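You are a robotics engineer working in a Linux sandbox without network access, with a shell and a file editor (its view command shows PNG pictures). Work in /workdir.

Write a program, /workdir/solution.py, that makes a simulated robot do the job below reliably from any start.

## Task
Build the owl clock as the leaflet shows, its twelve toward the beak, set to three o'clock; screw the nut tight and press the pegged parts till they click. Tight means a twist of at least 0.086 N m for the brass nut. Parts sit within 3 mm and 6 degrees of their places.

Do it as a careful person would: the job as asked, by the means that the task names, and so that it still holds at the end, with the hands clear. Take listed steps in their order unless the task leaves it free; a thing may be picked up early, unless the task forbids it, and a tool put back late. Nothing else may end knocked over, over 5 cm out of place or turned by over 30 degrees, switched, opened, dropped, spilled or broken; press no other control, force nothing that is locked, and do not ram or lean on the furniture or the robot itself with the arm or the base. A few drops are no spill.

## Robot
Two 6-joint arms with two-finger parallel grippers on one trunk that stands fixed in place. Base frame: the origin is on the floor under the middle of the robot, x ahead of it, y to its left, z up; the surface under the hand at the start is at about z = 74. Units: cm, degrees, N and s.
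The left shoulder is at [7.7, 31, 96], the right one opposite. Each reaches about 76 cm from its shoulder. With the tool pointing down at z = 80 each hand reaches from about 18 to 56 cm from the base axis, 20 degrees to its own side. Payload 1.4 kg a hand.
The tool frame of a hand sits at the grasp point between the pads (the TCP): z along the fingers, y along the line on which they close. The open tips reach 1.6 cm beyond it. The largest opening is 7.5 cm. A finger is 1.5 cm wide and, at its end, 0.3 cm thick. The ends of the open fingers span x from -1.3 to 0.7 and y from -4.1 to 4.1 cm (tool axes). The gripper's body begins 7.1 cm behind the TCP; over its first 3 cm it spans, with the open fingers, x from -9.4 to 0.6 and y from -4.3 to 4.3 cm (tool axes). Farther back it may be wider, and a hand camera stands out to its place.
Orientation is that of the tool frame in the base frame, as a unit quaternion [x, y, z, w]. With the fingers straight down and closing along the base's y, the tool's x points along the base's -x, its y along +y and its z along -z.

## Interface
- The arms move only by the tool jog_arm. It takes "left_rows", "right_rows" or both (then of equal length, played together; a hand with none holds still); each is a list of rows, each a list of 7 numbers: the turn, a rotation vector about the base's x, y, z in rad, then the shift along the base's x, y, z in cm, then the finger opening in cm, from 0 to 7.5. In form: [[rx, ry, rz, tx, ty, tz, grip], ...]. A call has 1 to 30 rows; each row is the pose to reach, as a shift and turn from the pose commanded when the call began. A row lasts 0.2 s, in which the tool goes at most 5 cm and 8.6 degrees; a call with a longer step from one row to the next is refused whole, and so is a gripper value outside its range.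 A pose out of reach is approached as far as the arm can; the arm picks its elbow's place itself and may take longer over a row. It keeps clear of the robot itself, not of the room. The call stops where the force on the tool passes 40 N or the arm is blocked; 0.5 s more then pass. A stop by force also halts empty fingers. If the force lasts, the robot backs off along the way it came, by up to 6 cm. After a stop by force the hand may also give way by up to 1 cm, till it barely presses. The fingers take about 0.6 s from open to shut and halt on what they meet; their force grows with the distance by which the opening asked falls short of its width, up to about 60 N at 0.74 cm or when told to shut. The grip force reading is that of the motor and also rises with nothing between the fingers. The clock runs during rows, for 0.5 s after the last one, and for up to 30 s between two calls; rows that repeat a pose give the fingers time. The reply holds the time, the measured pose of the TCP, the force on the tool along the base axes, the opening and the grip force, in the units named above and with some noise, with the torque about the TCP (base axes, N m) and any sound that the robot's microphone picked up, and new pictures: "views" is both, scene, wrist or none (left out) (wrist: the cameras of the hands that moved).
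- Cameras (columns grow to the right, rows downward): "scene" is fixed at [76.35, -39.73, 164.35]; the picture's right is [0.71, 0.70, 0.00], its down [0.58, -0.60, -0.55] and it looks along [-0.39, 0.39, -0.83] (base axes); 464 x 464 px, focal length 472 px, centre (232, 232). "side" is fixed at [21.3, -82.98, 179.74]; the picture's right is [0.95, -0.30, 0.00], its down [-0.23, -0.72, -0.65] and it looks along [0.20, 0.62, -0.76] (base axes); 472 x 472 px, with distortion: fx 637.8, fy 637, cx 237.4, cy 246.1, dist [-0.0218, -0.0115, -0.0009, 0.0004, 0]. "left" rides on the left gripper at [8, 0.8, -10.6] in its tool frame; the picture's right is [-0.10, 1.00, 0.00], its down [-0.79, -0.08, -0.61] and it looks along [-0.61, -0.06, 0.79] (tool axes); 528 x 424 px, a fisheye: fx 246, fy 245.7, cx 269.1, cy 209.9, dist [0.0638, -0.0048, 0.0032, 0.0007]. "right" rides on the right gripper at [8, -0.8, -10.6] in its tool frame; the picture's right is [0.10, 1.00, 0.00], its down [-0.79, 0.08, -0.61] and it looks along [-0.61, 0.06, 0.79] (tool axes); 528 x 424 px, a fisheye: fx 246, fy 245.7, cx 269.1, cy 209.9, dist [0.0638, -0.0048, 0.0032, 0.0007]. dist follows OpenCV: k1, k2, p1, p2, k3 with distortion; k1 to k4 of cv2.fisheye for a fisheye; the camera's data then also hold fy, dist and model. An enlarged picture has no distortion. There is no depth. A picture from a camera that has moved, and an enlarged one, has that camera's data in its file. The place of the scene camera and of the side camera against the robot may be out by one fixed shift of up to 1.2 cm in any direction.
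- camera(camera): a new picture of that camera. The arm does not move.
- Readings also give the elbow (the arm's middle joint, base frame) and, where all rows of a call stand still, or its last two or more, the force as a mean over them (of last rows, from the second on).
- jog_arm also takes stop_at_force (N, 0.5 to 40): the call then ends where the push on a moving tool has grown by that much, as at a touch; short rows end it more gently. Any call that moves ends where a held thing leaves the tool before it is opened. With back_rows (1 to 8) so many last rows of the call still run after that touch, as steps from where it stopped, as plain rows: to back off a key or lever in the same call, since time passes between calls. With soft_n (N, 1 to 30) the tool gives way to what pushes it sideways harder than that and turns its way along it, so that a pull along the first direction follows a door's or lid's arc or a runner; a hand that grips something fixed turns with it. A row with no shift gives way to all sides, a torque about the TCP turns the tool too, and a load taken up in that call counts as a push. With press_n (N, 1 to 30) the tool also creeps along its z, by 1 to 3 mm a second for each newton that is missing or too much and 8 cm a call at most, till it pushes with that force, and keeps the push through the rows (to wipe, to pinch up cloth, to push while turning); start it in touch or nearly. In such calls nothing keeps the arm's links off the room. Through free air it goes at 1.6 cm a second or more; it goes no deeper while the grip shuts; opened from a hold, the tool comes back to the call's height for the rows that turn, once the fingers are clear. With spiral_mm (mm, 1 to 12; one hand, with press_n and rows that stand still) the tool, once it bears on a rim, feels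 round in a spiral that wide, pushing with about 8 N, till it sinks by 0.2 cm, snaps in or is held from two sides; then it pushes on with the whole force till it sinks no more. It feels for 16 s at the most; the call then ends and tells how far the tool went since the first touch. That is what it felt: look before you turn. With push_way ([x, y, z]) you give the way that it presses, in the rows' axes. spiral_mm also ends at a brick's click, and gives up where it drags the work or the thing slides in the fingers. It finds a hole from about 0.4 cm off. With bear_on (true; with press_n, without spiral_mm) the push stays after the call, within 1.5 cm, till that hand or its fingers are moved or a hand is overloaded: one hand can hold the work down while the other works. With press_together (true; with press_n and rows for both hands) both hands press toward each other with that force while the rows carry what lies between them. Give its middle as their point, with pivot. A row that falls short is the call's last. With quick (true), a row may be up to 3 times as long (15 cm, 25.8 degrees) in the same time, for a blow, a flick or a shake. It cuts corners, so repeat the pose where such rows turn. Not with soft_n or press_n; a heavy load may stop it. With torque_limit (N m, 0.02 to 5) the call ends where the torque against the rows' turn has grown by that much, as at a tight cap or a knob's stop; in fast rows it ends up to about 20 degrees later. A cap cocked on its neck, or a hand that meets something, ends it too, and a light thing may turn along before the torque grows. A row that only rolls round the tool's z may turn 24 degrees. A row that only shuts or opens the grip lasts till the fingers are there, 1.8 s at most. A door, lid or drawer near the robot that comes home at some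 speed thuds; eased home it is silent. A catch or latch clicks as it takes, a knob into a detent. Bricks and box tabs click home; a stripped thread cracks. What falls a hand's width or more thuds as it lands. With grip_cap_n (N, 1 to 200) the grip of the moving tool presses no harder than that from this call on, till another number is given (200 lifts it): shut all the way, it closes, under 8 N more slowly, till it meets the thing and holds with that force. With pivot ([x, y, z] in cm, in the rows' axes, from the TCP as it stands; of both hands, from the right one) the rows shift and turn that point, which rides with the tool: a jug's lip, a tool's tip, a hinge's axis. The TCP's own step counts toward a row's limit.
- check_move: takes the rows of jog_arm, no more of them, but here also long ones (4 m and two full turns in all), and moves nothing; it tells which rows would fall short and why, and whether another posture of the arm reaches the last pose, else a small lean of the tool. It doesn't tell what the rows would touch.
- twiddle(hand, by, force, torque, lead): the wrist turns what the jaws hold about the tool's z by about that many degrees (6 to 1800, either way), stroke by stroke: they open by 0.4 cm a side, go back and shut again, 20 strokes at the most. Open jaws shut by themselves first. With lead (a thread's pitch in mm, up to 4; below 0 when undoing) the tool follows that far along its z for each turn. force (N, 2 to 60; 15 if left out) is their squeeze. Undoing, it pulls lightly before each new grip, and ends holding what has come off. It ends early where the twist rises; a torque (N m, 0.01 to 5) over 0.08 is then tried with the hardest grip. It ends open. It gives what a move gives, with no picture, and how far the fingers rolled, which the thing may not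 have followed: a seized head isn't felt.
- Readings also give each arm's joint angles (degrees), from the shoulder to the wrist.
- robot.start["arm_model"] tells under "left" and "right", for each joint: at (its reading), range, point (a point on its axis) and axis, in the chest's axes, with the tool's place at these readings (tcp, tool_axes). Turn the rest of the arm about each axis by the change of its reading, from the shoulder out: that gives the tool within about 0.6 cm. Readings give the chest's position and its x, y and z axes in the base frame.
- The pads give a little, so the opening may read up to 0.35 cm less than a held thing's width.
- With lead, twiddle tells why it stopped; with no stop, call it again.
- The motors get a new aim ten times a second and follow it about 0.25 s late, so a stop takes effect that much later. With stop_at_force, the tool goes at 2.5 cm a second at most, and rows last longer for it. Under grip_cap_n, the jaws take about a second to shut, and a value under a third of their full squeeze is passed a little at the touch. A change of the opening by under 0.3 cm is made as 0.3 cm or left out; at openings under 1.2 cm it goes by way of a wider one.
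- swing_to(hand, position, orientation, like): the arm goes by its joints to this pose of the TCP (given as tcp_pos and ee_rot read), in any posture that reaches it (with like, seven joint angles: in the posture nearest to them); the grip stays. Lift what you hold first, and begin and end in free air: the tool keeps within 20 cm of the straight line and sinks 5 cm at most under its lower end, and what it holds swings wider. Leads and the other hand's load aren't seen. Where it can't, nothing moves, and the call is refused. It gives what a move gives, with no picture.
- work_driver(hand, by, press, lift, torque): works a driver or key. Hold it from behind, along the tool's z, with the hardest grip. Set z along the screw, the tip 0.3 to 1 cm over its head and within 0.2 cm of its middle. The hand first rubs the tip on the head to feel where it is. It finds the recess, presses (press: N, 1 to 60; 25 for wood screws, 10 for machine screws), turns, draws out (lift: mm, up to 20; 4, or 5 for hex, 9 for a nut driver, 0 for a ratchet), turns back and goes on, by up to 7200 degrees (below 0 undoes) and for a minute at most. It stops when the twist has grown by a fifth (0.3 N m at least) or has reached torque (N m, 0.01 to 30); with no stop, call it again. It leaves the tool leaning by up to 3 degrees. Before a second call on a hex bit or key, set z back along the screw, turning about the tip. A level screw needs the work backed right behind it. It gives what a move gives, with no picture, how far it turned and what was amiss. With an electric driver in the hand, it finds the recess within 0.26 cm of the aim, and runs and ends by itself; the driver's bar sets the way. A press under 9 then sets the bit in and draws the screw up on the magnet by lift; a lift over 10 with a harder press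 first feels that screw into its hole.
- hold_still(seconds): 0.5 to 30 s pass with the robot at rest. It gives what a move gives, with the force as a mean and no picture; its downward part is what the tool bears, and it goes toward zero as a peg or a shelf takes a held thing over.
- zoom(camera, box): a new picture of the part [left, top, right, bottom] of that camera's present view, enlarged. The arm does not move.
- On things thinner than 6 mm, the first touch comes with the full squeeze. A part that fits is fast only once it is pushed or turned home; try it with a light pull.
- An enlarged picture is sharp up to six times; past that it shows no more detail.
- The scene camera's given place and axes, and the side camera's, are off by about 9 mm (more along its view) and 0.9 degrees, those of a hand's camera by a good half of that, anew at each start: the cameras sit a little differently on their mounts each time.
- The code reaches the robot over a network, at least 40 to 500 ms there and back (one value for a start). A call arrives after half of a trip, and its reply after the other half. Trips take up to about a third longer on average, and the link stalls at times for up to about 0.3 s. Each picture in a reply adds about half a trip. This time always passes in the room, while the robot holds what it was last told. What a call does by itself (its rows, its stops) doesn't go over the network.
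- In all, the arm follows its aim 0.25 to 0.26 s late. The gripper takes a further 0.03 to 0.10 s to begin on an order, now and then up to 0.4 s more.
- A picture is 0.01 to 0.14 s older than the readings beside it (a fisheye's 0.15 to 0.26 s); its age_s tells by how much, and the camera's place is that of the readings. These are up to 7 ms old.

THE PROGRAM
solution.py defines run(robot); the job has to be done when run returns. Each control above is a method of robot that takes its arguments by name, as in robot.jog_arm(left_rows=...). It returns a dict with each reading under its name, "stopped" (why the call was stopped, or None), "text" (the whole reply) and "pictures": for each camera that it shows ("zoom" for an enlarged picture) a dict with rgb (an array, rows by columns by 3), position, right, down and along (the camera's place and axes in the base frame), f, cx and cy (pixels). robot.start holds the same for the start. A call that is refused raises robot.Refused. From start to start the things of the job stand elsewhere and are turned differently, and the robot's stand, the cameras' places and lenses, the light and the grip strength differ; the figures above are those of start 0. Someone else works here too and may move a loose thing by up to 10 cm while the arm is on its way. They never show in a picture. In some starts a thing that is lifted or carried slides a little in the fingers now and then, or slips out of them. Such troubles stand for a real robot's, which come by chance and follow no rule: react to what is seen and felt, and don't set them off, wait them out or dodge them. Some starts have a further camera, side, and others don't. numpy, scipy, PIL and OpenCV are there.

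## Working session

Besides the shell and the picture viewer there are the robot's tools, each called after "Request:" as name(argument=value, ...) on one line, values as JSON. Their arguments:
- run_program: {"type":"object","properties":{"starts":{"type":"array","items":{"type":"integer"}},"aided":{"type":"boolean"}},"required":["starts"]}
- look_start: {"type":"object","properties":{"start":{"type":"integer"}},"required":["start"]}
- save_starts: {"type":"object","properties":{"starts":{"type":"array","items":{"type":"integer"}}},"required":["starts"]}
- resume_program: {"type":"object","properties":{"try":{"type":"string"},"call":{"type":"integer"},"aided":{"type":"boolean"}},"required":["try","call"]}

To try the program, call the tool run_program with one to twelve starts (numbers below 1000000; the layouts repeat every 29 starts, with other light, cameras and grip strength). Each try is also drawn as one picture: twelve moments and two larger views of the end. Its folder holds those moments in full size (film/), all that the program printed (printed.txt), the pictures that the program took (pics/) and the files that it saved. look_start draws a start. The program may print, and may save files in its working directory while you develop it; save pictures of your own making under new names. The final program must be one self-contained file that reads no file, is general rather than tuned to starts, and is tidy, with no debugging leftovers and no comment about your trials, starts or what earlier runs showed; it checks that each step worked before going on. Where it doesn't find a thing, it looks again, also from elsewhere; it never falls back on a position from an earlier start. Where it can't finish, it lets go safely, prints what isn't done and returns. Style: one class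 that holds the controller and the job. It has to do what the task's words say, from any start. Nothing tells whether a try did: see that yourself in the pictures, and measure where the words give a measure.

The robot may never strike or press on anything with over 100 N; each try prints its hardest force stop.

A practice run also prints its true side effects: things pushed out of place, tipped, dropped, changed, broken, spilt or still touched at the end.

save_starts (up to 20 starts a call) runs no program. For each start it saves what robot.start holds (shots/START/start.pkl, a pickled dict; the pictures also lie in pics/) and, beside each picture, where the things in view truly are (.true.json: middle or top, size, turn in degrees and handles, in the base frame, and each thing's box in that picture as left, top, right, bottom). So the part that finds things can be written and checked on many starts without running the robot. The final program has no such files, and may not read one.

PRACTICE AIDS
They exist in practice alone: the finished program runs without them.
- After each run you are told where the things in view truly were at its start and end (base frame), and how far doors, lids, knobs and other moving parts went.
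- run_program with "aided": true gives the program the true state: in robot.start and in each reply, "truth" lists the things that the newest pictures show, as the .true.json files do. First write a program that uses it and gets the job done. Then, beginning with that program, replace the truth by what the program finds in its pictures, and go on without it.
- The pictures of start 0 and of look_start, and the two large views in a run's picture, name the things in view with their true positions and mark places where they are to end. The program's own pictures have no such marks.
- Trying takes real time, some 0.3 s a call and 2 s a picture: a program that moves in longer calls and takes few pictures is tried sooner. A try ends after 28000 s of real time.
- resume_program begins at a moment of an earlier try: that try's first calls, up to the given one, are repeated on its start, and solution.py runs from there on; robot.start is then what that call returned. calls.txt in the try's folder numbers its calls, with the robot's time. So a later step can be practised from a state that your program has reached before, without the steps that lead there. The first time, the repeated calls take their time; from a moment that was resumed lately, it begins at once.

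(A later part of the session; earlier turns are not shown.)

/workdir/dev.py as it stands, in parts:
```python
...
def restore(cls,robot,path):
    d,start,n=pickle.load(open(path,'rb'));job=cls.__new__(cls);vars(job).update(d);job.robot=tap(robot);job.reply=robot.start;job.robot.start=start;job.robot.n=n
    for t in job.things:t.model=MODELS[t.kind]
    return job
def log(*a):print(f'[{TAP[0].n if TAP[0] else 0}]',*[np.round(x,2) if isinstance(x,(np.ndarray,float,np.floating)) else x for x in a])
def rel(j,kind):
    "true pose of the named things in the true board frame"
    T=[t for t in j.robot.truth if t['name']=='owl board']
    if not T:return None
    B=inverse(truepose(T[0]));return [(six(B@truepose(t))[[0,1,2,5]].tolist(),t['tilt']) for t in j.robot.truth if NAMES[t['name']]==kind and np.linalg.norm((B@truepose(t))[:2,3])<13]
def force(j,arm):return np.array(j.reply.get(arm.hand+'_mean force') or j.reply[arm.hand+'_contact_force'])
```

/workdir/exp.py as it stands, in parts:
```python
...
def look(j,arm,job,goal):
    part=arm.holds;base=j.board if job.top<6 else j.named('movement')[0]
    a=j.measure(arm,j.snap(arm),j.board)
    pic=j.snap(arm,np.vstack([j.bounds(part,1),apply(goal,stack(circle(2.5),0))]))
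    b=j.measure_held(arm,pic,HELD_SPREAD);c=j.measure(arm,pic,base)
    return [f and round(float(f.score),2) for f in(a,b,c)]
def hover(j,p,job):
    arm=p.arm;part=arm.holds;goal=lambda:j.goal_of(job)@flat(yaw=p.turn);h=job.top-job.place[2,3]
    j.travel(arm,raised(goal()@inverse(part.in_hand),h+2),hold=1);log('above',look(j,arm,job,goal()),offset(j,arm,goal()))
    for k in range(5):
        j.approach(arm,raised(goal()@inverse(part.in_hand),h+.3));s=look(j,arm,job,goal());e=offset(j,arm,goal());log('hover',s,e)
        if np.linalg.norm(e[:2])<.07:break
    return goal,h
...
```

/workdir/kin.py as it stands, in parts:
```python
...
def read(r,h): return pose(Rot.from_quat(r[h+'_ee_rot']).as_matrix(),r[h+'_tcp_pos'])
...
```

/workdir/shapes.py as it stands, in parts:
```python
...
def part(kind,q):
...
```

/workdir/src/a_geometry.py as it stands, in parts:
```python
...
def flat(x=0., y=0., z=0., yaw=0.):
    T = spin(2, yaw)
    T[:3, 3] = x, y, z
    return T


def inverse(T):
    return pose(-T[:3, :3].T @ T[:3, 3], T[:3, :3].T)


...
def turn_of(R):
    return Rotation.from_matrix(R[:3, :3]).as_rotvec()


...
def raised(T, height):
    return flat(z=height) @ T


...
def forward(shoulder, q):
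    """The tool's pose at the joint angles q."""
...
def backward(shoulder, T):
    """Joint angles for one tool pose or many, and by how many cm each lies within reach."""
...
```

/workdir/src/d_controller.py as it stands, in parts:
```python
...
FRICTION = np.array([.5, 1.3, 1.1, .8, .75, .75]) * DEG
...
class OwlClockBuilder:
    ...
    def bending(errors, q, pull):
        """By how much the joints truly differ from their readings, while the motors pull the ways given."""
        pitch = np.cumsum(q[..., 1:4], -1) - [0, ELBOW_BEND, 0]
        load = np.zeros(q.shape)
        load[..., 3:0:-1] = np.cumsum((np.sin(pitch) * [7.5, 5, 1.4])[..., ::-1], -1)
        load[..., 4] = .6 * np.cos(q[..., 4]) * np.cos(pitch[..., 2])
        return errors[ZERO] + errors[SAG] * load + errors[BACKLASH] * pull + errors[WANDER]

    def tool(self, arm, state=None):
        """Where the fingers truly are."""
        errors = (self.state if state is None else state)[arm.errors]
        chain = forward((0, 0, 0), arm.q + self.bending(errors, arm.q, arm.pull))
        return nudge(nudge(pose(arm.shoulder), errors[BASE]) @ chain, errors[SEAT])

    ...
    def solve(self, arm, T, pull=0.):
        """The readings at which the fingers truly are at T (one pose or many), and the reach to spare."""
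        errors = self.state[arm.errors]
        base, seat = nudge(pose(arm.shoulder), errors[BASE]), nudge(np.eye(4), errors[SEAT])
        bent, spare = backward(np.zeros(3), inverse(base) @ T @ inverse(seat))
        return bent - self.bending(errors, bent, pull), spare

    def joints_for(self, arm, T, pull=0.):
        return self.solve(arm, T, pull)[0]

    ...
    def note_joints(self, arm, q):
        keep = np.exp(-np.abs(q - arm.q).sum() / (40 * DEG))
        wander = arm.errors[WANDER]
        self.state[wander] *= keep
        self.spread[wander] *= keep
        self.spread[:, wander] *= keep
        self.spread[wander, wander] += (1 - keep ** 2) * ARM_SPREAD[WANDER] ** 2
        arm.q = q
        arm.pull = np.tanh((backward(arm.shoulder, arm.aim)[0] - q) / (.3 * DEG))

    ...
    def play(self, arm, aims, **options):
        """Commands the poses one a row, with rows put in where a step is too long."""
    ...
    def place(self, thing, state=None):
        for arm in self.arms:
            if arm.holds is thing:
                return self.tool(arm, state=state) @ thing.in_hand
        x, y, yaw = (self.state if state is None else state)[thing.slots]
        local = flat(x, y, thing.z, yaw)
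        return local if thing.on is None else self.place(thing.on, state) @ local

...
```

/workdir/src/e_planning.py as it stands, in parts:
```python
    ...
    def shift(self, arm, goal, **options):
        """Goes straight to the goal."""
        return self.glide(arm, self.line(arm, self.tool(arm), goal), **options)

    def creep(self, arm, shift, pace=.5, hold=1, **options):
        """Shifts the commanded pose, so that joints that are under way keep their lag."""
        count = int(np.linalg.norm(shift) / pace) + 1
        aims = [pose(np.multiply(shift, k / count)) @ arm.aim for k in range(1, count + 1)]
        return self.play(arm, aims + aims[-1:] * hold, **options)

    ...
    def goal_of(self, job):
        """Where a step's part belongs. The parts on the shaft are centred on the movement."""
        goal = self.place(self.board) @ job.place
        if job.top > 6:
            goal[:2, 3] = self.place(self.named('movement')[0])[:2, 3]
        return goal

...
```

```bash
cd /workdir && python3 - <<'E'
import re
p='src/d_controller.py';s=open(p).read()
s=s.replace('''    def tool(self, arm, state=None):
        """Where the fingers truly are."""
        errors = (self.state if state is None else state)[arm.errors]
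        chain = forward((0, 0, 0), arm.q + self.bending(errors, arm.q, arm.pull))
''','''    def tool(self, arm, state=None, q=None):
        """Where the fingers truly are, or would be at the readings q."""
        errors = (self.state if state is None else state)[arm.errors]
        q = arm.q if q is None else q
        chain = forward((0, 0, 0), q + self.bending(errors, q, arm.pull))
''')
s=s.replace("- q) / (.3 * DEG))","- q) / (.15 * DEG))")
open(p,'w').write(s)
E
cat > solution.py <<'E'
import sys
sys.path.insert(0,'/workdir')
from exp import *
WAYS=np.array([1,1,1,-1,1,1]);PROF=np.array([-3.5,-3.5,-1,-.5,-.2,0,0,0,-.5]);STIFF=np.array([80,80,80,10,10,10.])
def slopes(j,arm,point):
    P=j.tool(arm)@point;out=[]
    for c in 1e-4*np.eye(6):
        Q=j.tool(arm,q=arm.q+c)@point;out.append(np.r_[(Q-P)[:3,3],turn_of(Q@inverse(P))]/1e-4)
    return np.array(out).T
def miss(j,arm,point,goal):
    P=j.tool(arm)@point;return np.r_[(goal-P)[:3,3],turn_of(goal@inverse(P))]
def play_q(j,arm,qs):return j.play(arm,[forward(arm.shoulder,q) for q in qs])
def trim(j,arm,q,movers):
    rest=arm.q+arm.lead-.5*WAYS*FRICTION
    play_q(j,arm,[np.where(movers,q+arm.lead+s*WAYS*FRICTION,rest) for s in PROF])
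    e=np.where(movers,q-arm.q,0);arm.lead+=.5*np.clip(e,-.8*DEG,.8*DEG);return e/DEG
def landing(j,arm,point,goal):
    J=slopes(j,arm,point);e=miss(j,arm,point,goal);return e-J[:,1]*e[2]/J[2,1]
def run(robot):
    j=restore(OwlClockBuilder,robot,'/workdir/runs/013_start0/hover.pkl');p=j.p;arm=p.arm;job=j.steps[0];part=arm.holds;SAVE[0]=False
    rng=np.random.default_rng(0);arm.lead=WAYS*FRICTION;h=job.top-job.place[2,3]
    goal=lambda:j.goal_of(job);top=lambda:raised(goal(),h)
    U=np.array([1,1,1,1/DEG,1/DEG,1/DEG])
    for n in range(10):
        radial=2+n%2
        j.shift(arm,raised(j.tool(arm),2.5));j.shift(arm,flat(*rng.uniform(-1,1,2))@j.tool(arm))
        for k in range(2):
            e=trim(j,arm,j.joints_for(arm,raised(top(),.5)@inverse(part.in_hand),WAYS),np.ones(6,bool));log('all',e,landing(j,arm,part.in_hand,top())*U)
        look(j,arm,job,goal())
        for k in range(10):
            J=slopes(j,arm,part.in_hand);e=miss(j,arm,part.in_hand,top());cols=[1,radial,4,5];rows=[0,1,2,5]
            dq=np.zeros(6);dq[cols]=np.linalg.solve(J[np.ix_(rows,cols)],e[rows])
            Jl=J-np.outer(J[:,1],J[2]/J[2,1]);eff=np.abs(dq)*np.linalg.norm(Jl[[0,1,5]]*[[1],[1],[3]],axis=0)
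            movers=eff>.035
            if not movers.any():break
            r=trim(j,arm,arm.q+dq,movers);log('  fine',movers.astype(int),r,landing(j,arm,part.in_hand,top())*U)
        a=landing(j,arm,part.in_hand,top())*U;look(j,arm,job,goal());b=landing(j,arm,part.in_hand,top())*U
        J=slopes(j,arm,part.in_hand);e=miss(j,arm,part.in_hand,top());q0=arm.q.copy()
        rest=backward(arm.shoulder,arm.aim)[0];end=arm.q[1]+(e[2]-.7)/J[2,1]+arm.lead[1]
        play_q(j,arm,[np.r_[rest[0],v,rest[2:]] for v in np.r_[np.linspace(rest[1],end,7)[1:],end]])
        c=miss(j,arm,part.in_hand,top())*U;look(j,arm,job,goal());d=miss(j,arm,part.in_hand,top())*U
        log('RESULT radial',radial,'k',k,'hover',e[2],'pred',a[[0,1,5]],'seen',b[[0,1,5]],'landed',c[:3],d,'dq',(arm.q-q0)/DEG,rel(j,'wing'))
    # press
    for F in(4,8,12,16,20,25,30):
        J=slopes(j,arm,part.in_hand);dq=np.linalg.solve(J,[0,0,-1,0,0,0])
        J[:3]/=100;q=arm.q+arm.lead*[.5,1,1,1,.5,.5]+J.T@np.array([0,0,-F,0,0,0])/STIFF
        q0=backward(arm.shoulder,arm.aim)[0];r=play_q(j,arm,[q0+(q-q0)*s for s in(.33,.66,1,1,1)])
        c=miss(j,arm,part.in_hand,goal())*U;look(j,arm,job,goal());log('press',F,force(j,arm),c,miss(j,arm,part.in_hand,goal())*U,rel(j,'wing'))
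    print(r['text'])
E
```

```text
(no output)
```

Request:
resume_program(try="013_start0", call=84, aided=true)

```text
start 0: the program ran to its end; ended at 410 s after 174 calls; force stops 0; side effects: owl back is still touched; owl wing1 is still touched; picture: runs/016_start0/film.png
truly, at the start (base frame, cm): owl board middle [42.3, 11.5, 75.4], turned -82.0 degrees; clock face middle [35.6, 58.2, 74.7], turned -36.0 degrees; eye disc middle [43.1, -7.9, 74.4], turned 108.0 degrees; eye disc middle [34.0, -17.5, 74.4], turned -165.0 degrees; clock movement middle [32.5, 40.9, 76.6], turned -1.0 degrees; brass nut middle [41.3, 44.9, 74.4], turned 159.0 degrees; hour hand middle [64.0, 26.0, 74.4], turned -113.0 degrees; minute hand middle [41.4, 31.7, 74.4], turned 53.0 degrees; centre cap middle [53.8, 44.8, 74.5], turned -7.0 degrees; owl wing middle [54.6, -8.1, 74.4], turned -112.0 degrees; owl pupil middle [64.0, -11.4, 74.7], turned 104.0 degrees; owl foot middle [60.0, -19.7, 74.5], turned 34.0 degrees; owl wing middle [46.9, -17.6, 74.4], turned -60.0 degrees; owl pupil middle [63.0, 5.2, 74.7], turned -121.0 degrees; owl foot middle [53.1, -27.2, 74.5], turned -144.0 degrees; owl beak middle [38.1, -36.2, 74.6], turned 2.0 degrees
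truly, at the end (base frame, cm): owl board middle [42.2, 11.5, 75.5], turned -82.0 degrees; clock face middle [35.6, 58.2, 74.7], turned -36.0 degrees; eye disc middle [43.1, -7.9, 74.4], turned 108.0 degrees; eye disc middle [34.0, -17.5, 74.4], turned -165.0 degrees; clock movement middle [32.5, 40.9, 76.6], turned -1.0 degrees; brass nut middle [41.3, 44.9, 74.4], turned 159.0 degrees; hour hand middle [64.0, 26.0, 74.4], turned -113.0 degrees; minute hand middle [41.4, 31.7, 74.4], turned 53.0 degrees; centre cap middle [53.8, 44.8, 74.5], turned -7.0 degrees; owl wing middle [54.6, -8.1, 74.4], turned -112.0 degrees; owl pupil middle [64.0, -11.4, 74.7], turned 104.0 degrees; owl foot middle [60.0, -19.7, 74.5], turned 34.0 degrees; owl wing middle [39.3, 2.2, 75.7], turned -82.0 degrees; owl pupil middle [63.0, 5.2, 74.7], turned -121.0 degrees; owl foot middle [53.1, -27.2, 74.5], turned -144.0 degrees; owl beak middle [38.1, -36.2, 74.6], turned 2.0 degrees
l 3 k 2 hover -0.1 pred [ 0.01 -0.01 -0.04] seen [ 0.01 -0.   -0.14] landed [0.05 0.01 0.67] [ 0.06  0.05  0.66 -0.19 -0.47 -0.2 ] dq [ 0.02  0.97  0.11 -0.52  0.02  0.02] [([8.81, 0.58, 1.4, 0.0], 1)]
[240] press 4 [-1.21 -0.4   6.94] [ 0.11  0.03 -0.07 -0.11 -0.6  -0.17] [ 0.07  0.03 -0.12 -0.09 -0.48 -0.19] [([8.81, 0.58, 1.3, 0.0], 1)]
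[243] press 8 [-0.85 -0.16 11.16] [ 0.08  0.03 -0.05  0.   -0.5  -0.18] [ 0.07  0.03 -0.09  0.02 -0.55 -0.19] [([8.81, 0.58, 1.2, 0.0], 1)]
   [244 jog_arm] None | heard: snap
[246] press 12 [-1.06  0.63 15.42] [ 0.08 -0.01  0.04  0.   -0.52 -0.2 ] [ 0.01 -0.01  0.01  0.01 -0.27 -0.24] [([8.81, 0.58, 1.2, 0.0], 0)]
[249] press 16 [ 1.57  2.71 20.23] [ 0.03 -0.03  0.04  0.1  -0.26 -0.24] [ 0.01 -0.02  0.03  0.16 -0.16 -0.26] [([8.81, 0.58, 1.2, 0.0], 0)]
[252] press 20 [-0.11  1.29 23.89] [ 0.01  0.03  0.12  0.24 -0.23 -0.31] [-0.18  0.01  0.16  0.31 -0.18 -0.99] [([8.81, 0.58, 1.2, 0.0], 0)]
[255] press 25 [-1.77 -0.83 28.52] [ 0.1   0.15  0.6   0.83 -0.66 -1.14] [ 0.1   0.18  0.59  0.96 -0.53 -1.13] [([8.81, 0.58, 1.2, 0.0], 0)]
   [256 jog_arm] stopped in row 5 (right hand): the arm was blocked (hand on something outside); the commanded pose is now the measured one | stops so far: 1 / stopped in row 5 (right hand): the arm was blocked (hand on something outside); the commanded pose is now the measured one
[258] press 30 [ 0.52  0.22 32.16] [-0.23 -0.19 -0.24  0.11  0.17 -1.03] [ 0.07  0.03 -0.15  0.23  0.29 -0.27] [([8.81, 0.58, 1.2, 0.0], 0)]
time_s: 409.2
left_tcp_pos: [27.52, 46.08, 94.05]
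left_ee_rot: [-0.27, 0.963, 0.003, 0.015]
left_contact_force: [0.9, 0.4, -0.6]
left_mean force: [-1.05, -1.3, -0.22]
left_ft_torque: [-0.04, 0.0, 0.01]
left_finger_gap: 7.5
left_gripper_force: 0.0
left_joint angles: [-36.2, 7.8, 0.0, 105.0, 65.4, 89.7, -4.9]
left_elbow: [10.48, 33.29, 122.2]
right_tcp_pos: [39.55, 2.38, 76.94]
right_ee_rot: [-0.041, 0.997, 0.027, 0.056]
right_contact_force: [-0.9, -0.7, 5.9]
right_mean force: [0.52, 0.22, 32.16]
right_ft_torque: [-0.26, -0.05, 0.04]
right_finger_gap: 3.46
right_gripper_force: 29.7
right_joint angles: [41.3, 55.8, 0.0, 70.2, 47.1, 91.6, 36.6]
right_elbow: [23.9, -14.3, 110.81]
right joints allow a turn about the tool's z of: [80.0, -160.0]
chest position: [0.01, 0.01, 95.99]
chest axes: [[1.0, 0.0, 0.0001], [0.0, 1.0, 0.0], [-0.0001, 0.0, 1.0]]
stops so far: 1
stopped in row 5 (right hand): the arm was blocked (hand on something outside); the commanded pose is now the measured one
```

```bash
cd /workdir && cat runs/016_start0/printed.txt | cut -c1-250 | head -90
```

```text
[87] all [ 0.01 -0.03 -0.4   0.05  0.23 -0.14] [ 0.21  0.32  0.    0.7  -0.42 -0.1 ]
[88] all [-0.15  0.6  -0.74  0.46  0.12 -0.14] [ 0.07  0.39  0.    0.43 -0.29  0.11]
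[91]   fine [0 0 1 0 1 0] [ 0.    0.    0.19  0.   -0.01  0.  ] [-0.08 -0.08  0.   -0.67 -0.61  0.07]
[92]   fine [0 0 1 0 0 0] [0.   0.   0.13 0.   0.   0.  ] [-0.02 -0.07 -0.   -0.64 -0.65  0.04]
[93]   fine [0 0 1 0 0 0] [0.   0.   0.01 0.   0.   0.  ] [ 0.02 -0.01  0.   -0.58 -0.7   0.05]
[98] RESULT radial 2 k 3 hover -0.84 pred [ 0.02 -0.01  0.05] seen [-0.01  0.03  0.1 ] landed [0.02 0.03 0.46] [ 0.04  0.04  0.53 -0.58 -0.79  0.04] dq [ 0.02  1.7   0.13 -0.48  0.11  0.03] [([8.82, 0.68, 1.5, 0.0], 1)]
[101] all [ 0.07  0.23 -0.7   0.32  0.15  0.12] [ 0.26  0.22  0.    0.49 -0.35  0.08]
[102] all [-0.03 -0.04  0.19 -0.24 -0.15  0.03] [ 0.19  0.16  0.    0.42 -0.7   0.07]
[105]   fine [0 0 0 1 0 0] [ 0.    0.    0.   -0.28  0.    0.  ] [ 0.05  0.06  0.    0.17 -0.44  0.06]
[106]   fine [0 0 0 1 0 0] [ 0.    0.    0.   -0.17  0.    0.  ] [ 0.04  0.06  0.    0.17 -0.44  0.07]
[107]   fine [0 0 0 1 0 0] [ 0.    0.    0.   -0.09  0.    0.  ] [ 0.    0.03 -0.    0.12 -0.38  0.07]
[112] RESULT radial 3 k 3 hover -0.45 pred [0.   0.03 0.07] seen [-0.05  0.02  0.05] landed [0.06 0.01 0.73] [ 0.06  0.04  0.72  0.25 -0.53  0.01] dq [-0.04  1.46  0.15 -0.54  0.12 -0.02] [([8.82, 0.68, 1.3, 0.0], 1)]
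[115] all [-0.03  0.01  0.63 -0.28  0.06 -0.  ] [ 0.01  0.09 -0.    0.44 -0.43  0.07]
[116] all [-0.22  0.14 -0.34  0.43 -0.35 -0.4 ] [-0.03  0.32 -0.    0.03 -0.52 -0.02]
[119]   fine [0 0 1 0 1 0] [ 0.    0.   -0.5   0.    0.12  0.  ] [ 0.18  0.04  0.   -0.34 -0.7  -0.3 ]
[120]   fine [0 0 1 0 1 0] [ 0.    0.   -0.04  0.    0.07  0.  ] [-0.22 -0.07  0.   -0.48  0.08 -0.2 ]
[121]   fine [0 0 1 0 1 0] [ 0.    0.   -0.02  0.    0.04  0.  ] [ 0.03  0.07  0.   -0.38 -0.33 -0.22]
[122]   fine [0 0 1 0 0 0] [ 0.    0.   -0.02  0.    0.    0.  ] [-0.1  -0.04  0.   -0.61 -0.11 -0.19]
[123]   fine [0 0 1 0 0 0] [0.  0.  0.2 0.  0.  0. ] [-0.08 -0.19  0.   -0.75  0.04 -0.35]
[124]   fine [0 0 1 0 1 0] [ 0.    0.    0.32  0.   -0.05  0.  ] [-0.1  -0.06  0.   -0.46  0.16 -0.3 ]
[125]   fine [0 0 1 0 0 0] [0.   0.   0.06 0.   0.   0.  ] [-0.13  0.    0.   -0.5   0.22 -0.23]
[126]   fine [0 0 1 0 1 0] [0.   0.   0.23 0.   0.33 0.  ] [-0.37 -0.13  0.   -0.81  0.73 -0.2 ]
[127]   fine [0 0 1 0 1 0] [0.   0.   0.88 0.   0.29 0.  ] [-0.4  -0.13 -0.   -0.92  0.69 -0.12]
[128]   fine [0 0 1 0 1 0] [0.   0.   0.53 0.   0.41 0.  ] [-0.51 -0.21  0.   -1.29  0.98 -0.1 ]
[133] RESULT radial 2 k 9 hover -0.03 pred [-0.51 -0.21 -0.1 ] seen [-0.57 -0.09 -0.11] landed [-0.54 -0.12  0.04] [-0.58 -0.1   0.01 -1.03 -0.16 -0.14] dq [ 0.01  0.07  0.08 -0.06  0.04  0.  ] [([8.71, 1.3, 2.1, 0.0], 1)]
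[136] all [ 0.09 -0.29 -0.32 -0.14 -0.56  0.16] [ 0.47  0.11  0.    0.19 -1.1   0.06]
[137] all [ 0.    0.18 -0.1  -0.45 -0.28  0.08] [ 0.38  0.26  0.    0.54 -1.05  0.1 ]
[140]   fine [0 0 0 1 1 0] [ 0.    0.    0.   -0.41 -0.13  0.  ] [ 0.14  0.08  0.    0.18 -0.49  0.05]
[141]   fine [0 0 0 1 0 0] [0.   0.   0.   0.68 0.   0.  ] [ 0.02 -0.03  0.   -0.3   0.04  0.05]
[146] RESULT radial 3 k 2 hover -0.22 pred [ 0.02 -0.03  0.05] seen [ 0.   -0.    0.07] landed [0.03 0.04 0.46] [ 0.05  0.04  0.47 -0.08 -0.07  0.03] dq [ 0.    0.85  0.11 -0.36 -0.03  0.01] [([8.81, 0.58, 1.6, 0.0], 0)]
[149] all [ 0.2   0.25 -1.23  0.5  -0.06  0.24] [ 0.5   0.21  0.    0.38 -0.57  0.06]
[150] all [ 0.03 -0.41  0.08 -0.17  0.02 -0.04] [ 0.2   0.17  0.    0.53 -0.56 -0.05]
[153]   fine [0 0 1 0 0 0] [ 0.    0.   -0.37  0.    0.    0.  ] [-0.03  0.06  0.    0.26 -0.17 -0.07]
[154]   fine [0 0 0 0 1 0] [ 0.    0.    0.    0.   -0.12  0.  ] [ 0.04 -0.02  0.    0.05 -0.39 -0.11]
[155]   fine [0 0 0 0 1 0] [0.   0.   0.   0.   0.06 0.  ] [-0.02  0.03 -0.    0.19 -0.24 -0.07]
[160] RESULT radial 2 k 3 hover -0.18 pred [-0.02  0.03 -0.07] seen [-0.03  0.04 -0.11] landed [0.07 0.02 0.57] [ 0.05  0.03  0.58  0.25 -0.43 -0.18] dq [-0.03  0.94  0.12 -0.49  0.17 -0.01] [([8.81, 0.58, 1.5, 0.0], 1)]
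[163] all [ 0.09 -0.1   0.36 -0.24  0.02  0.15] [ 0.17  0.06  0.    0.47 -0.52  0.1 ]
[164] all [ 0.06 -0.03 -0.01  0.15 -0.01 -0.02] [ 0.14  0.07  0.    0.33 -0.38 -0.07]
[167]   fine [0 0 0 1 1 0] [ 0.    0.    0.   -0.17  0.05  0.  ] [ 0.02  0.04 -0.    0.24 -0.1  -0.05]
[168]   fine [0 0 0 1 0 0] [0.   0.   0.   0.01 0.   0.  ] [-0.02  0.02  0.    0.18 -0.02 -0.04]
[173] RESULT radial 3 k 2 hover -0.37 pred [-0.02  0.02 -0.04] seen [-0.04  0.05 -0.  ] landed [0.02 0.   0.47] [ 0.01  0.04  0.47  0.14 -0.15 -0.05] dq [-0.01  0.97  0.27 -0.61  0.18  0.  ] [([8.81, 0.58, 1.6, 0.0], 0)]
[176] all [-0.04  0.23 -0.35  0.06 -0.05 -0.15] [ 0.24  0.27  0.    0.49 -0.6  -0.08]
[177] all [-0.    0.1  -0.13  0.    0.07 -0.04] [ 0.18  0.21  0.    0.53 -0.48 -0.01]
[180]   fine [0 0 1 0 1 0] [0.   0.   0.13 0.   0.1  0.  ] [-0.12 -0.05 -0.    0.07 -0.18 -0.02]
[181]   fine [0 0 1 0 1 0] [ 0.    0.   -0.02  0.   -0.06  0.  ] [ 0.01  0.02  0.    0.04 -0.43 -0.02]
[186] RESULT radial 2 k 2 hover -0.59 pred [ 0.01  0.02 -0.02] seen [-0.02  0.02  0.01] landed [0.06 0.   0.75] [ 0.06  0.04  0.74  0.36 -0.61 -0.06] dq [-0.    1.73  0.02 -0.53  0.1   0.01] [([8.82, 0.68, 1.3, 0.0], 1)]
[189] all [-0.04 -0.03  0.02  0.12 -0.12  0.  ] [ 0.11  0.11  0.    0.26 -0.47  0.06]
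[190] all [-0.04  0.01 -0.08  0.15  0.09  0.12] [ 0.08  0.17  0.    0.39 -0.34  0.19]
[193]   fine [0 0 0 1 1 0] [ 0.    0.    0.   -0.38 -0.06  0.  ] [ 0.1   0.09  0.    0.02 -0.53  0.19]
[194]   fine [0 0 0 1 0 0] [0.   0.   0.   0.17 0.   0.  ] [-0.06 -0.05  0.   -0.3  -0.18  0.17]
[195]   fine [0 0 0 1 0 0] [0.   0.   0.   0.26 0.   0.  ] [-0.12 -0.06  0.   -0.39 -0.11  0.22]
[196]   fine [0 0 0 1 1 0] [ 0.    0.    0.   -0.08 -0.16  0.  ] [ 0.09 -0.03  0.   -0.37 -0.59  0.17]
[197]   fine [0 0 0 1 1 0] [0.   0.   0.   0.21 0.09 0.  ] [ 0.07  0.13  0.   -0.2  -0.32  0.25]
[198]   fine [0 0 0 1 1 0] [ 0.    0.    0.   -0.11 -0.09  0.  ] [ 0.06  0.01  0.   -0.54 -0.37  0.23]
[199]   fine [0 0 0 1 0 0] [ 0.    0.    0.   -0.06  0.    0.  ] [ 0.05  0.03 -0.   -0.54 -0.35  0.14]
[200]   fine [0 0 0 1 0 0] [0.   0.   0.   0.05 0.   0.  ] [ 0.07  0.02  0.   -0.62 -0.28  0.23]
[201]   fine [0 0 0 1 0 0] [0.   0.   0.   0.16 0.   0.  ] [-0.08 -0.04  0.   -0.91 -0.1   0.21]
[202]   fine [0 0 0 1 1 0] [ 0.    0.    0.   -0.16  0.1   0.  ] [ 0.08  0.04  0.   -0.68 -0.39  0.27]
[207] RESULT radial 3 k 9 hover 0.06 pred [0.08 0.04 0.27] seen [0.06 0.05 0.14] landed [0.09 0.05 0.56] [ 0.07  0.05  0.54 -0.58 -0.4   0.11] dq [-0.01  0.55  0.17 -0.59  0.03  0.  ] [([8.82, 0.68, 1.5, 0.0], 1)]
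[210] all [ 0.01  0.04 -0.42  0.11 -0.03 -0.05] [ 0.27  0.23  0.    0.47 -0.58 -0.03]
[211] all [ 0.03  0.11  0.16 -0.09  0.15  0.17] [ 0.12  0.14  0.    0.53 -0.39  0.17]
[214]   fine [0 0 1 0 0 0] [0.   0.   0.61 0.   0.   0.  ] [-0.17 -0.13  0.    0.22 -0.09  0.11]
[215]   fine [0 0 1 0 0 0] [ 0.    0.   -0.72  0.    0.    0.  ] [ 0.23  0.22  0.    0.62 -0.54  0.11]
[216]   fine [0 0 1 0 0 0] [ 0.    0.   -0.01  0.    0.    0.  ] [-0.08 -0.    0.    0.3  -0.17  0.16]
[217]   fine [0 0 1 0 1 0] [ 0.    0.    0.35  0.   -0.23  0.  ] [-0.08 -0.15 -0.   -0.1  -0.36  0.14]
[218]   fine [0 0 1 0 1 0] [ 0.    0.    0.04  0.   -0.15  0.  ] [ 0.06 -0.    0.    0.11 -0.58  0.16]
[219]   fine [0 0 1 0 0 0] [0.   0.   0.08 0.   0.   0.  ] [ 0.   -0.05  0.    0.07 -0.53  0.16]
[224] RESULT radial 2 k 6 hover -0.71 pred [ 0.   -0.05  0.16] seen [-0.04 -0.02  0.1 ] landed [0.04 0.02 0.76] [ 0.07  0.04  0.75  0.48 -0.8   0.06] dq [-0.02  1.87 -0.   -0.45  0.05 -0.01] [([8.81, 0.58, 1.2, 0.0], 1)]
[227] all [-0.08  0.15 -0.12 -0.15  0.14  0.  ] [ 0.16  0.33  0.    0.67 -0.56  0.15]
[228] all [-0.03 -0.14  0.05 -0.18  0.15 -0.09] [ 0.14  0.26 -0.    0.65 -0.49 -0.  ]
[231]   fine [0 0 0 1 1 0] [0.   0.   0.   0.43 0.19 0.  ] [-0.05  0.06  0.   -0.14  0.03 -0.16]
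[232]   fine [0 0 0 0 1 0] [ 0.    0.    0.    0.   -0.22  0.  ] [ 0.01 -0.01  0.   -0.46 -0.26 -0.04]
[237] RESULT radial 3 k 2 hover -0.1 pred [ 0.01 -0.01 -0.04] seen [ 0.01 -0.   -0.14] landed [0.05 0.01 0.67] [ 0.06  0.05  0.66 -0.19 -0.47 -0.2 ] dq [ 0.02  0.97  0.11 -0.52  0.02  0.02] [([8.81, 0.58, 1.4, 0.0], 1)]
[240] press 4 [-1.21 -0.4   6.94] [ 0.11  0.03 -0.07 -0.11 -0.6  -0.17] [ 0.07  0.03 -0.12 -0.09 -0.48 -0.19] [([8.81, 0.58, 1.3, 0.0], 1)]
[243] press 8 [-0.85 -0.16 11.16] [ 0.08  0.03 -0.05  0.   -0.5  -0.18] [ 0.07  0.03 -0.09  0.02 -0.55 -0.19] [([8.81, 0.58, 1.2, 0.0], 1)]
   [244 jog_arm] None | heard: snap
[246] press 12 [-1.06  0.63 15.42] [ 0.08 -0.01  0.04  0.   -0.52 -0.2 ] [ 0.01 -0.01  0.01  0.01 -0.27 -0.24] [([8.81, 0.58, 1.2, 0.0], 0)]
[249] press 16 [ 1.57  2.71 20.23] [ 0.03 -0.03  0.04  0.1  -0.26 -0.24] [ 0.01 -0.02  0.03  0.16 -0.16 -0.26] [([8.81, 0.58, 1.2, 0.0], 0)]
[252] press 20 [-0.11  1.29 23.89] [ 0.01  0.03  0.12  0.24 -0.23 -0.31] [-0.18  0.01  0.16  0.31 -0.18 -0.99] [([8.81, 0.58, 1.2, 0.0], 0)]
[255] press 25 [-1.77 -0.83 28.52] [ 0.1   0.15  0.6   0.83 -0.66 -1.14] [ 0.1   0.18  0.59  0.96 -0.53 -1.13] [([8.81, 0.58, 1.2, 0.0], 0)]
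   [256 jog_arm] stopped in row 5 (right hand): the arm was blocked (hand on something outside); the commanded pose is now the measured one | stops so far: 1 / stopped in row 5 (right hand): the arm was blocked (hand on something outside); the comman
[258] press 30 [ 0.52  0.22 32.16] [-0.23 -0.19 -0.24  0.11  0.17 -1.03] [ 0.07  0.03 -0.15  0.23  0.29 -0.27] [([8.81, 0.58, 1.2, 0.0], 0)]
time_s: 409.2
left_tcp_pos: [27.52, 46.08, 94.05]
left_ee_rot: [-0.27, 0.963, 0.003, 0.015]
left_contact_force: [0.9, 0.4, -0.6]
left_mean force: [-1.05, -1.3, -0.22]
left_ft_torque: [-0.04, 0.0, 0.01]
left_finger_gap: 7.5
left_gripper_force: 0.0
```

```bash
cd /workdir
cat > solution.py <<'E'
import sys
sys.path.insert(0,'/workdir')
from exp import *
WAYS=np.array([1,1,1,-1,1,1]);EASE=np.array([.4,1,1,1,.4,.6])
def play_q(j,arm,qs):return j.play(arm,[forward(arm.shoulder,q) for q in qs])
def run(robot):
    j=restore(OwlClockBuilder,robot,'/workdir/runs/013_start0/hover.pkl');p=j.p;arm=p.arm;SAVE[0]=False
    rng=np.random.default_rng(0);j.creep(arm,[0,0,2.5]);q0=arm.q.copy();F=FRICTION/DEG
    P={'B':[s*F for s in(-3.5,-3.5,-1,-.5,-.2,0,0,0)]}
    for name,back,n in(('A',3,5),('A2',2,4),('C',2,7),('D',3,3),('E',1.5,3)):P[name]=[-back-2*F]*3+[-back*(1-k/n)+0*F for k in range(0,n+1)]+[0*F]
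    for movers in([1]*6,[0,0,0,1,0,0],[0,0,0,0,1,0],[0,0,0,1,1,1]):
      for name,prof in P.items():
        lead=WAYS*FRICTION+np.array([0,0,-.4,0,0,0])*DEG;E=[];q1=arm.q.copy()
        for n in range(9):
            q=q0+rng.uniform(-.2,.2,6)*DEG;rest=arm.q+lead-EASE*WAYS*FRICTION;a=arm.q.copy();q=np.where(movers,q,a)
            play_q(j,arm,[np.where(movers,q+lead+s*WAYS*DEG,rest) for s in prof+[-EASE*F]])
            E.append(np.r_[(arm.q-q)/DEG,(forward(arm.shoulder,arm.q)-forward(arm.shoulder,q))[:3,3]])
        E=np.array(E)[1:];print(movers,name,'mean',E.mean(0).round(2),'std',E.std(0).round(2))
E
```

```text
(no output)
```

Request:
resume_program(try="013_start0", call=84, aided=false)

```text
start 0: the program ran to its end; ended at 755 s after 217 calls; force stops 0; side effects: owl wing1 is still touched; picture: runs/017_start0/film.png
truly, at the start (base frame, cm): owl board middle [42.3, 11.5, 75.4], turned -82.0 degrees; clock face middle [35.6, 58.2, 74.7], turned -36.0 degrees; eye disc middle [43.1, -7.9, 74.4], turned 108.0 degrees; eye disc middle [34.0, -17.5, 74.4], turned -165.0 degrees; clock movement middle [32.5, 40.9, 76.6], turned -1.0 degrees; brass nut middle [41.3, 44.9, 74.4], turned 159.0 degrees; hour hand middle [64.0, 26.0, 74.4], turned -113.0 degrees; minute hand middle [41.4, 31.7, 74.4], turned 53.0 degrees; centre cap middle [53.8, 44.8, 74.5], turned -7.0 degrees; owl wing middle [54.6, -8.1, 74.4], turned -112.0 degrees; owl pupil middle [64.0, -11.4, 74.7], turned 104.0 degrees; owl foot middle [60.0, -19.7, 74.5], turned 34.0 degrees; owl wing middle [46.9, -17.6, 74.4], turned -60.0 degrees; owl pupil middle [63.0, 5.2, 74.7], turned -121.0 degrees; owl foot middle [53.1, -27.2, 74.5], turned -144.0 degrees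; owl beak middle [38.1, -36.2, 74.6], turned 2.0 degrees
truly, at the end (base frame, cm): owl board middle [42.3, 11.5, 75.4], turned -82.0 degrees; clock face middle [35.6, 58.2, 74.7], turned -36.0 degrees; eye disc middle [43.1, -7.9, 74.4], turned 108.0 degrees; eye disc middle [34.0, -17.5, 74.4], turned -165.0 degrees; clock movement middle [32.5, 40.9, 76.6], turned -1.0 degrees; brass nut middle [41.3, 44.9, 74.4], turned 159.0 degrees; hour hand middle [64.0, 26.0, 74.4], turned -113.0 degrees; minute hand middle [41.4, 31.7, 74.4], turned 53.0 degrees; centre cap middle [53.8, 44.8, 74.5], turned -7.0 degrees; owl wing middle [54.6, -8.1, 74.4], turned -112.0 degrees; owl pupil middle [64.0, -11.4, 74.7], turned 104.0 degrees; owl foot middle [60.0, -19.7, 74.5], turned 34.0 degrees; owl wing middle [55.7, 9.9, 101.7], turned -78.0 degrees; owl pupil middle [63.0, 5.2, 74.7], turned -121.0 degrees; owl foot middle [53.1, -27.2, 74.5], turned -144.0 degrees; owl beak middle [38.1, -36.2, 74.6], turned 2.0 degrees
08 -0.39 -0.06  0.11 -0.19  0.09  0.16 -0.02  0.32] std [0.05 0.28 0.37 0.21 0.03 0.1  0.05 0.09 0.09]
[0, 0, 0, 1, 0, 0] B mean [ 0.03 -0.   -0.08  0.24  0.01  0.   -0.03 -0.05  0.04] std [0.01 0.03 0.12 0.26 0.03 0.01 0.07 0.07 0.05]
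[0, 0, 0, 1, 0, 0] A mean [ 0.03 -0.01 -0.06  0.32  0.    0.01 -0.06 -0.08  0.04] std [0.01 0.03 0.08 0.32 0.02 0.03 0.08 0.08 0.04]
[0, 0, 0, 1, 0, 0] A2 mean [ 0.03  0.   -0.13  0.32  0.01  0.01 -0.03 -0.06  0.06] std [0.02 0.02 0.13 0.25 0.03 0.03 0.09 0.06 0.06]
[0, 0, 0, 1, 0, 0] C mean [ 0.03  0.   -0.31  0.53 -0.    0.   -0.03 -0.06  0.13] std [0.02 0.03 0.18 0.18 0.02 0.   0.04 0.04 0.08]
[0, 0, 0, 1, 0, 0] D mean [ 0.04 -0.   -0.26  0.51  0.01  0.   -0.04 -0.08  0.11] std [0.02 0.02 0.24 0.2  0.03 0.   0.05 0.05 0.1 ]
[0, 0, 0, 1, 0, 0] E mean [ 0.03  0.   -0.45  0.71  0.   -0.   -0.04 -0.07  0.18] std [0.02 0.02 0.24 0.25 0.01 0.01 0.1  0.08 0.11]
[0, 0, 0, 0, 1, 0] B mean [ 0.03  0.   -0.29  0.11 -0.04  0.01  0.09  0.02  0.13] std [0.02 0.02 0.34 0.14 0.05 0.04 0.08 0.08 0.16]
[0, 0, 0, 0, 1, 0] A mean [ 0.02  0.   -0.13  0.02 -0.1  -0.    0.07 -0.    0.06] std [0.02 0.02 0.08 0.04 0.07 0.   0.03 0.02 0.04]
[0, 0, 0, 0, 1, 0] A2 mean [ 0.03  0.   -0.28  0.08 -0.14 -0.    0.11  0.    0.13] std [0.01 0.01 0.29 0.09 0.05 0.   0.07 0.05 0.14]
[0, 0, 0, 0, 1, 0] C mean [ 0.04 -0.01 -0.99  0.48 -0.07 -0.    0.18  0.07  0.49] std [0.02 0.03 0.37 0.17 0.09 0.01 0.05 0.05 0.18]
[0, 0, 0, 0, 1, 0] D mean [ 0.03  0.2  -1.7   0.77 -0.09 -0.    0.17  0.06  0.66] std [0.02 0.6  0.54 0.34 0.08 0.01 0.11 0.09 0.71]
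[0, 0, 0, 0, 1, 0] E mean [ 0.02  0.03 -0.24 -0.04 -0.09  0.    0.08  0.    0.12] std [0.02 0.29 1.07 0.42 0.13 0.   0.06 0.06 0.35]
[0, 0, 0, 1, 1, 1] B mean [ 0.03 -0.07  0.34  0.46 -0.09  0.02 -0.11 -0.17 -0.29] std [0.02 0.6  1.23 0.83 0.06 0.08 0.09 0.07 0.25]
[0, 0, 0, 1, 1, 1] A mean [ 0.03  0.4  -1.01  1.33 -0.05 -0.01 -0.18 -0.19 -0.13] std [0.02 1.44 4.87 2.42 0.11 0.08 0.08 0.05 1.2 ]
[0, 0, 0, 1, 1, 1] A2 mean [ 0.03 -0.34  0.8   0.12 -0.04 -0.02 -0.1  -0.13 -0.21] std [0.02 0.93 1.9  1.11 0.13 0.03 0.07 0.05 0.24]
[0, 0, 0, 1, 1, 1] C mean [ 0.03 -0.03  0.05  0.66 -0.16  0.02 -0.12 -0.19 -0.19] std [0.03 0.43 1.1  0.81 0.11 0.08 0.1  0.05 0.16]
[0, 0, 0, 1, 1, 1] D mean [ 0.02 -0.02  0.01  0.87 -0.17 -0.02 -0.17 -0.22 -0.25] std [0.01 0.78 2.01 1.21 0.09 0.07 0.07 0.05 0.23]
[0, 0, 0, 1, 1, 1] E mean [ 0.05  0.03 -0.01  0.86 -0.05  0.01 -0.17 -0.21 -0.27] std [0.03 0.47 1.32 0.78 0.07 0.05 0.06 0.03 0.33]
```

```bash
cd /workdir && cat runs/017_start0/printed.txt | cut -c1-250 | head -40
```

```text
[1, 1, 1, 1, 1, 1] B mean [ 0.1  -0.3   0.05 -0.08 -0.09  0.18  0.15 -0.03  0.2 ] std [0.08 0.21 0.3  0.16 0.12 0.11 0.06 0.06 0.11]
[1, 1, 1, 1, 1, 1] A mean [ 0.09 -0.3  -0.15  0.25 -0.13 -0.07  0.13 -0.03  0.29] std [0.07 0.21 0.24 0.23 0.05 0.08 0.06 0.04 0.1 ]
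[1, 1, 1, 1, 1, 1] A2 mean [ 0.14 -0.4   0.12  0.05 -0.13  0.12  0.13 -0.1   0.26] std [0.1  0.23 0.46 0.27 0.08 0.12 0.09 0.11 0.12]
[1, 1, 1, 1, 1, 1] C mean [ 0.05 -0.53 -0.06 -0.01 -0.12  0.16  0.2   0.07  0.43] std [0.1  0.13 0.26 0.18 0.08 0.09 0.08 0.04 0.11]
[1, 1, 1, 1, 1, 1] D mean [ 0.1  -0.2  -0.16  0.37 -0.19 -0.1   0.09 -0.09  0.22] std [0.1  0.22 0.43 0.26 0.05 0.11 0.07 0.1  0.06]
[1, 1, 1, 1, 1, 1] E mean [ 0.08 -0.39 -0.06  0.11 -0.19  0.09  0.16 -0.02  0.32] std [0.05 0.28 0.37 0.21 0.03 0.1  0.05 0.09 0.09]
[0, 0, 0, 1, 0, 0] B mean [ 0.03 -0.   -0.08  0.24  0.01  0.   -0.03 -0.05  0.04] std [0.01 0.03 0.12 0.26 0.03 0.01 0.07 0.07 0.05]
[0, 0, 0, 1, 0, 0] A mean [ 0.03 -0.01 -0.06  0.32  0.    0.01 -0.06 -0.08  0.04] std [0.01 0.03 0.08 0.32 0.02 0.03 0.08 0.08 0.04]
[0, 0, 0, 1, 0, 0] A2 mean [ 0.03  0.   -0.13  0.32  0.01  0.01 -0.03 -0.06  0.06] std [0.02 0.02 0.13 0.25 0.03 0.03 0.09 0.06 0.06]
[0, 0, 0, 1, 0, 0] C mean [ 0.03  0.   -0.31  0.53 -0.    0.   -0.03 -0.06  0.13] std [0.02 0.03 0.18 0.18 0.02 0.   0.04 0.04 0.08]
[0, 0, 0, 1, 0, 0] D mean [ 0.04 -0.   -0.26  0.51  0.01  0.   -0.04 -0.08  0.11] std [0.02 0.02 0.24 0.2  0.03 0.   0.05 0.05 0.1 ]
[0, 0, 0, 1, 0, 0] E mean [ 0.03  0.   -0.45  0.71  0.   -0.   -0.04 -0.07  0.18] std [0.02 0.02 0.24 0.25 0.01 0.01 0.1  0.08 0.11]
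[0, 0, 0, 0, 1, 0] B mean [ 0.03  0.   -0.29  0.11 -0.04  0.01  0.09  0.02  0.13] std [0.02 0.02 0.34 0.14 0.05 0.04 0.08 0.08 0.16]
[0, 0, 0, 0, 1, 0] A mean [ 0.02  0.   -0.13  0.02 -0.1  -0.    0.07 -0.    0.06] std [0.02 0.02 0.08 0.04 0.07 0.   0.03 0.02 0.04]
[0, 0, 0, 0, 1, 0] A2 mean [ 0.03  0.   -0.28  0.08 -0.14 -0.    0.11  0.    0.13] std [0.01 0.01 0.29 0.09 0.05 0.   0.07 0.05 0.14]
[0, 0, 0, 0, 1, 0] C mean [ 0.04 -0.01 -0.99  0.48 -0.07 -0.    0.18  0.07  0.49] std [0.02 0.03 0.37 0.17 0.09 0.01 0.05 0.05 0.18]
[0, 0, 0, 0, 1, 0] D mean [ 0.03  0.2  -1.7   0.77 -0.09 -0.    0.17  0.06  0.66] std [0.02 0.6  0.54 0.34 0.08 0.01 0.11 0.09 0.71]
[0, 0, 0, 0, 1, 0] E mean [ 0.02  0.03 -0.24 -0.04 -0.09  0.    0.08  0.    0.12] std [0.02 0.29 1.07 0.42 0.13 0.   0.06 0.06 0.35]
[0, 0, 0, 1, 1, 1] B mean [ 0.03 -0.07  0.34  0.46 -0.09  0.02 -0.11 -0.17 -0.29] std [0.02 0.6  1.23 0.83 0.06 0.08 0.09 0.07 0.25]
[0, 0, 0, 1, 1, 1] A mean [ 0.03  0.4  -1.01  1.33 -0.05 -0.01 -0.18 -0.19 -0.13] std [0.02 1.44 4.87 2.42 0.11 0.08 0.08 0.05 1.2 ]
[0, 0, 0, 1, 1, 1] A2 mean [ 0.03 -0.34  0.8   0.12 -0.04 -0.02 -0.1  -0.13 -0.21] std [0.02 0.93 1.9  1.11 0.13 0.03 0.07 0.05 0.24]
[0, 0, 0, 1, 1, 1] C mean [ 0.03 -0.03  0.05  0.66 -0.16  0.02 -0.12 -0.19 -0.19] std [0.03 0.43 1.1  0.81 0.11 0.08 0.1  0.05 0.16]
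[0, 0, 0, 1, 1, 1] D mean [ 0.02 -0.02  0.01  0.87 -0.17 -0.02 -0.17 -0.22 -0.25] std [0.01 0.78 2.01 1.21 0.09 0.07 0.07 0.05 0.23]
[0, 0, 0, 1, 1, 1] E mean [ 0.05  0.03 -0.01  0.86 -0.05  0.01 -0.17 -0.21 -0.27] std [0.03 0.47 1.32 0.78 0.07 0.05 0.06 0.03 0.33]
```

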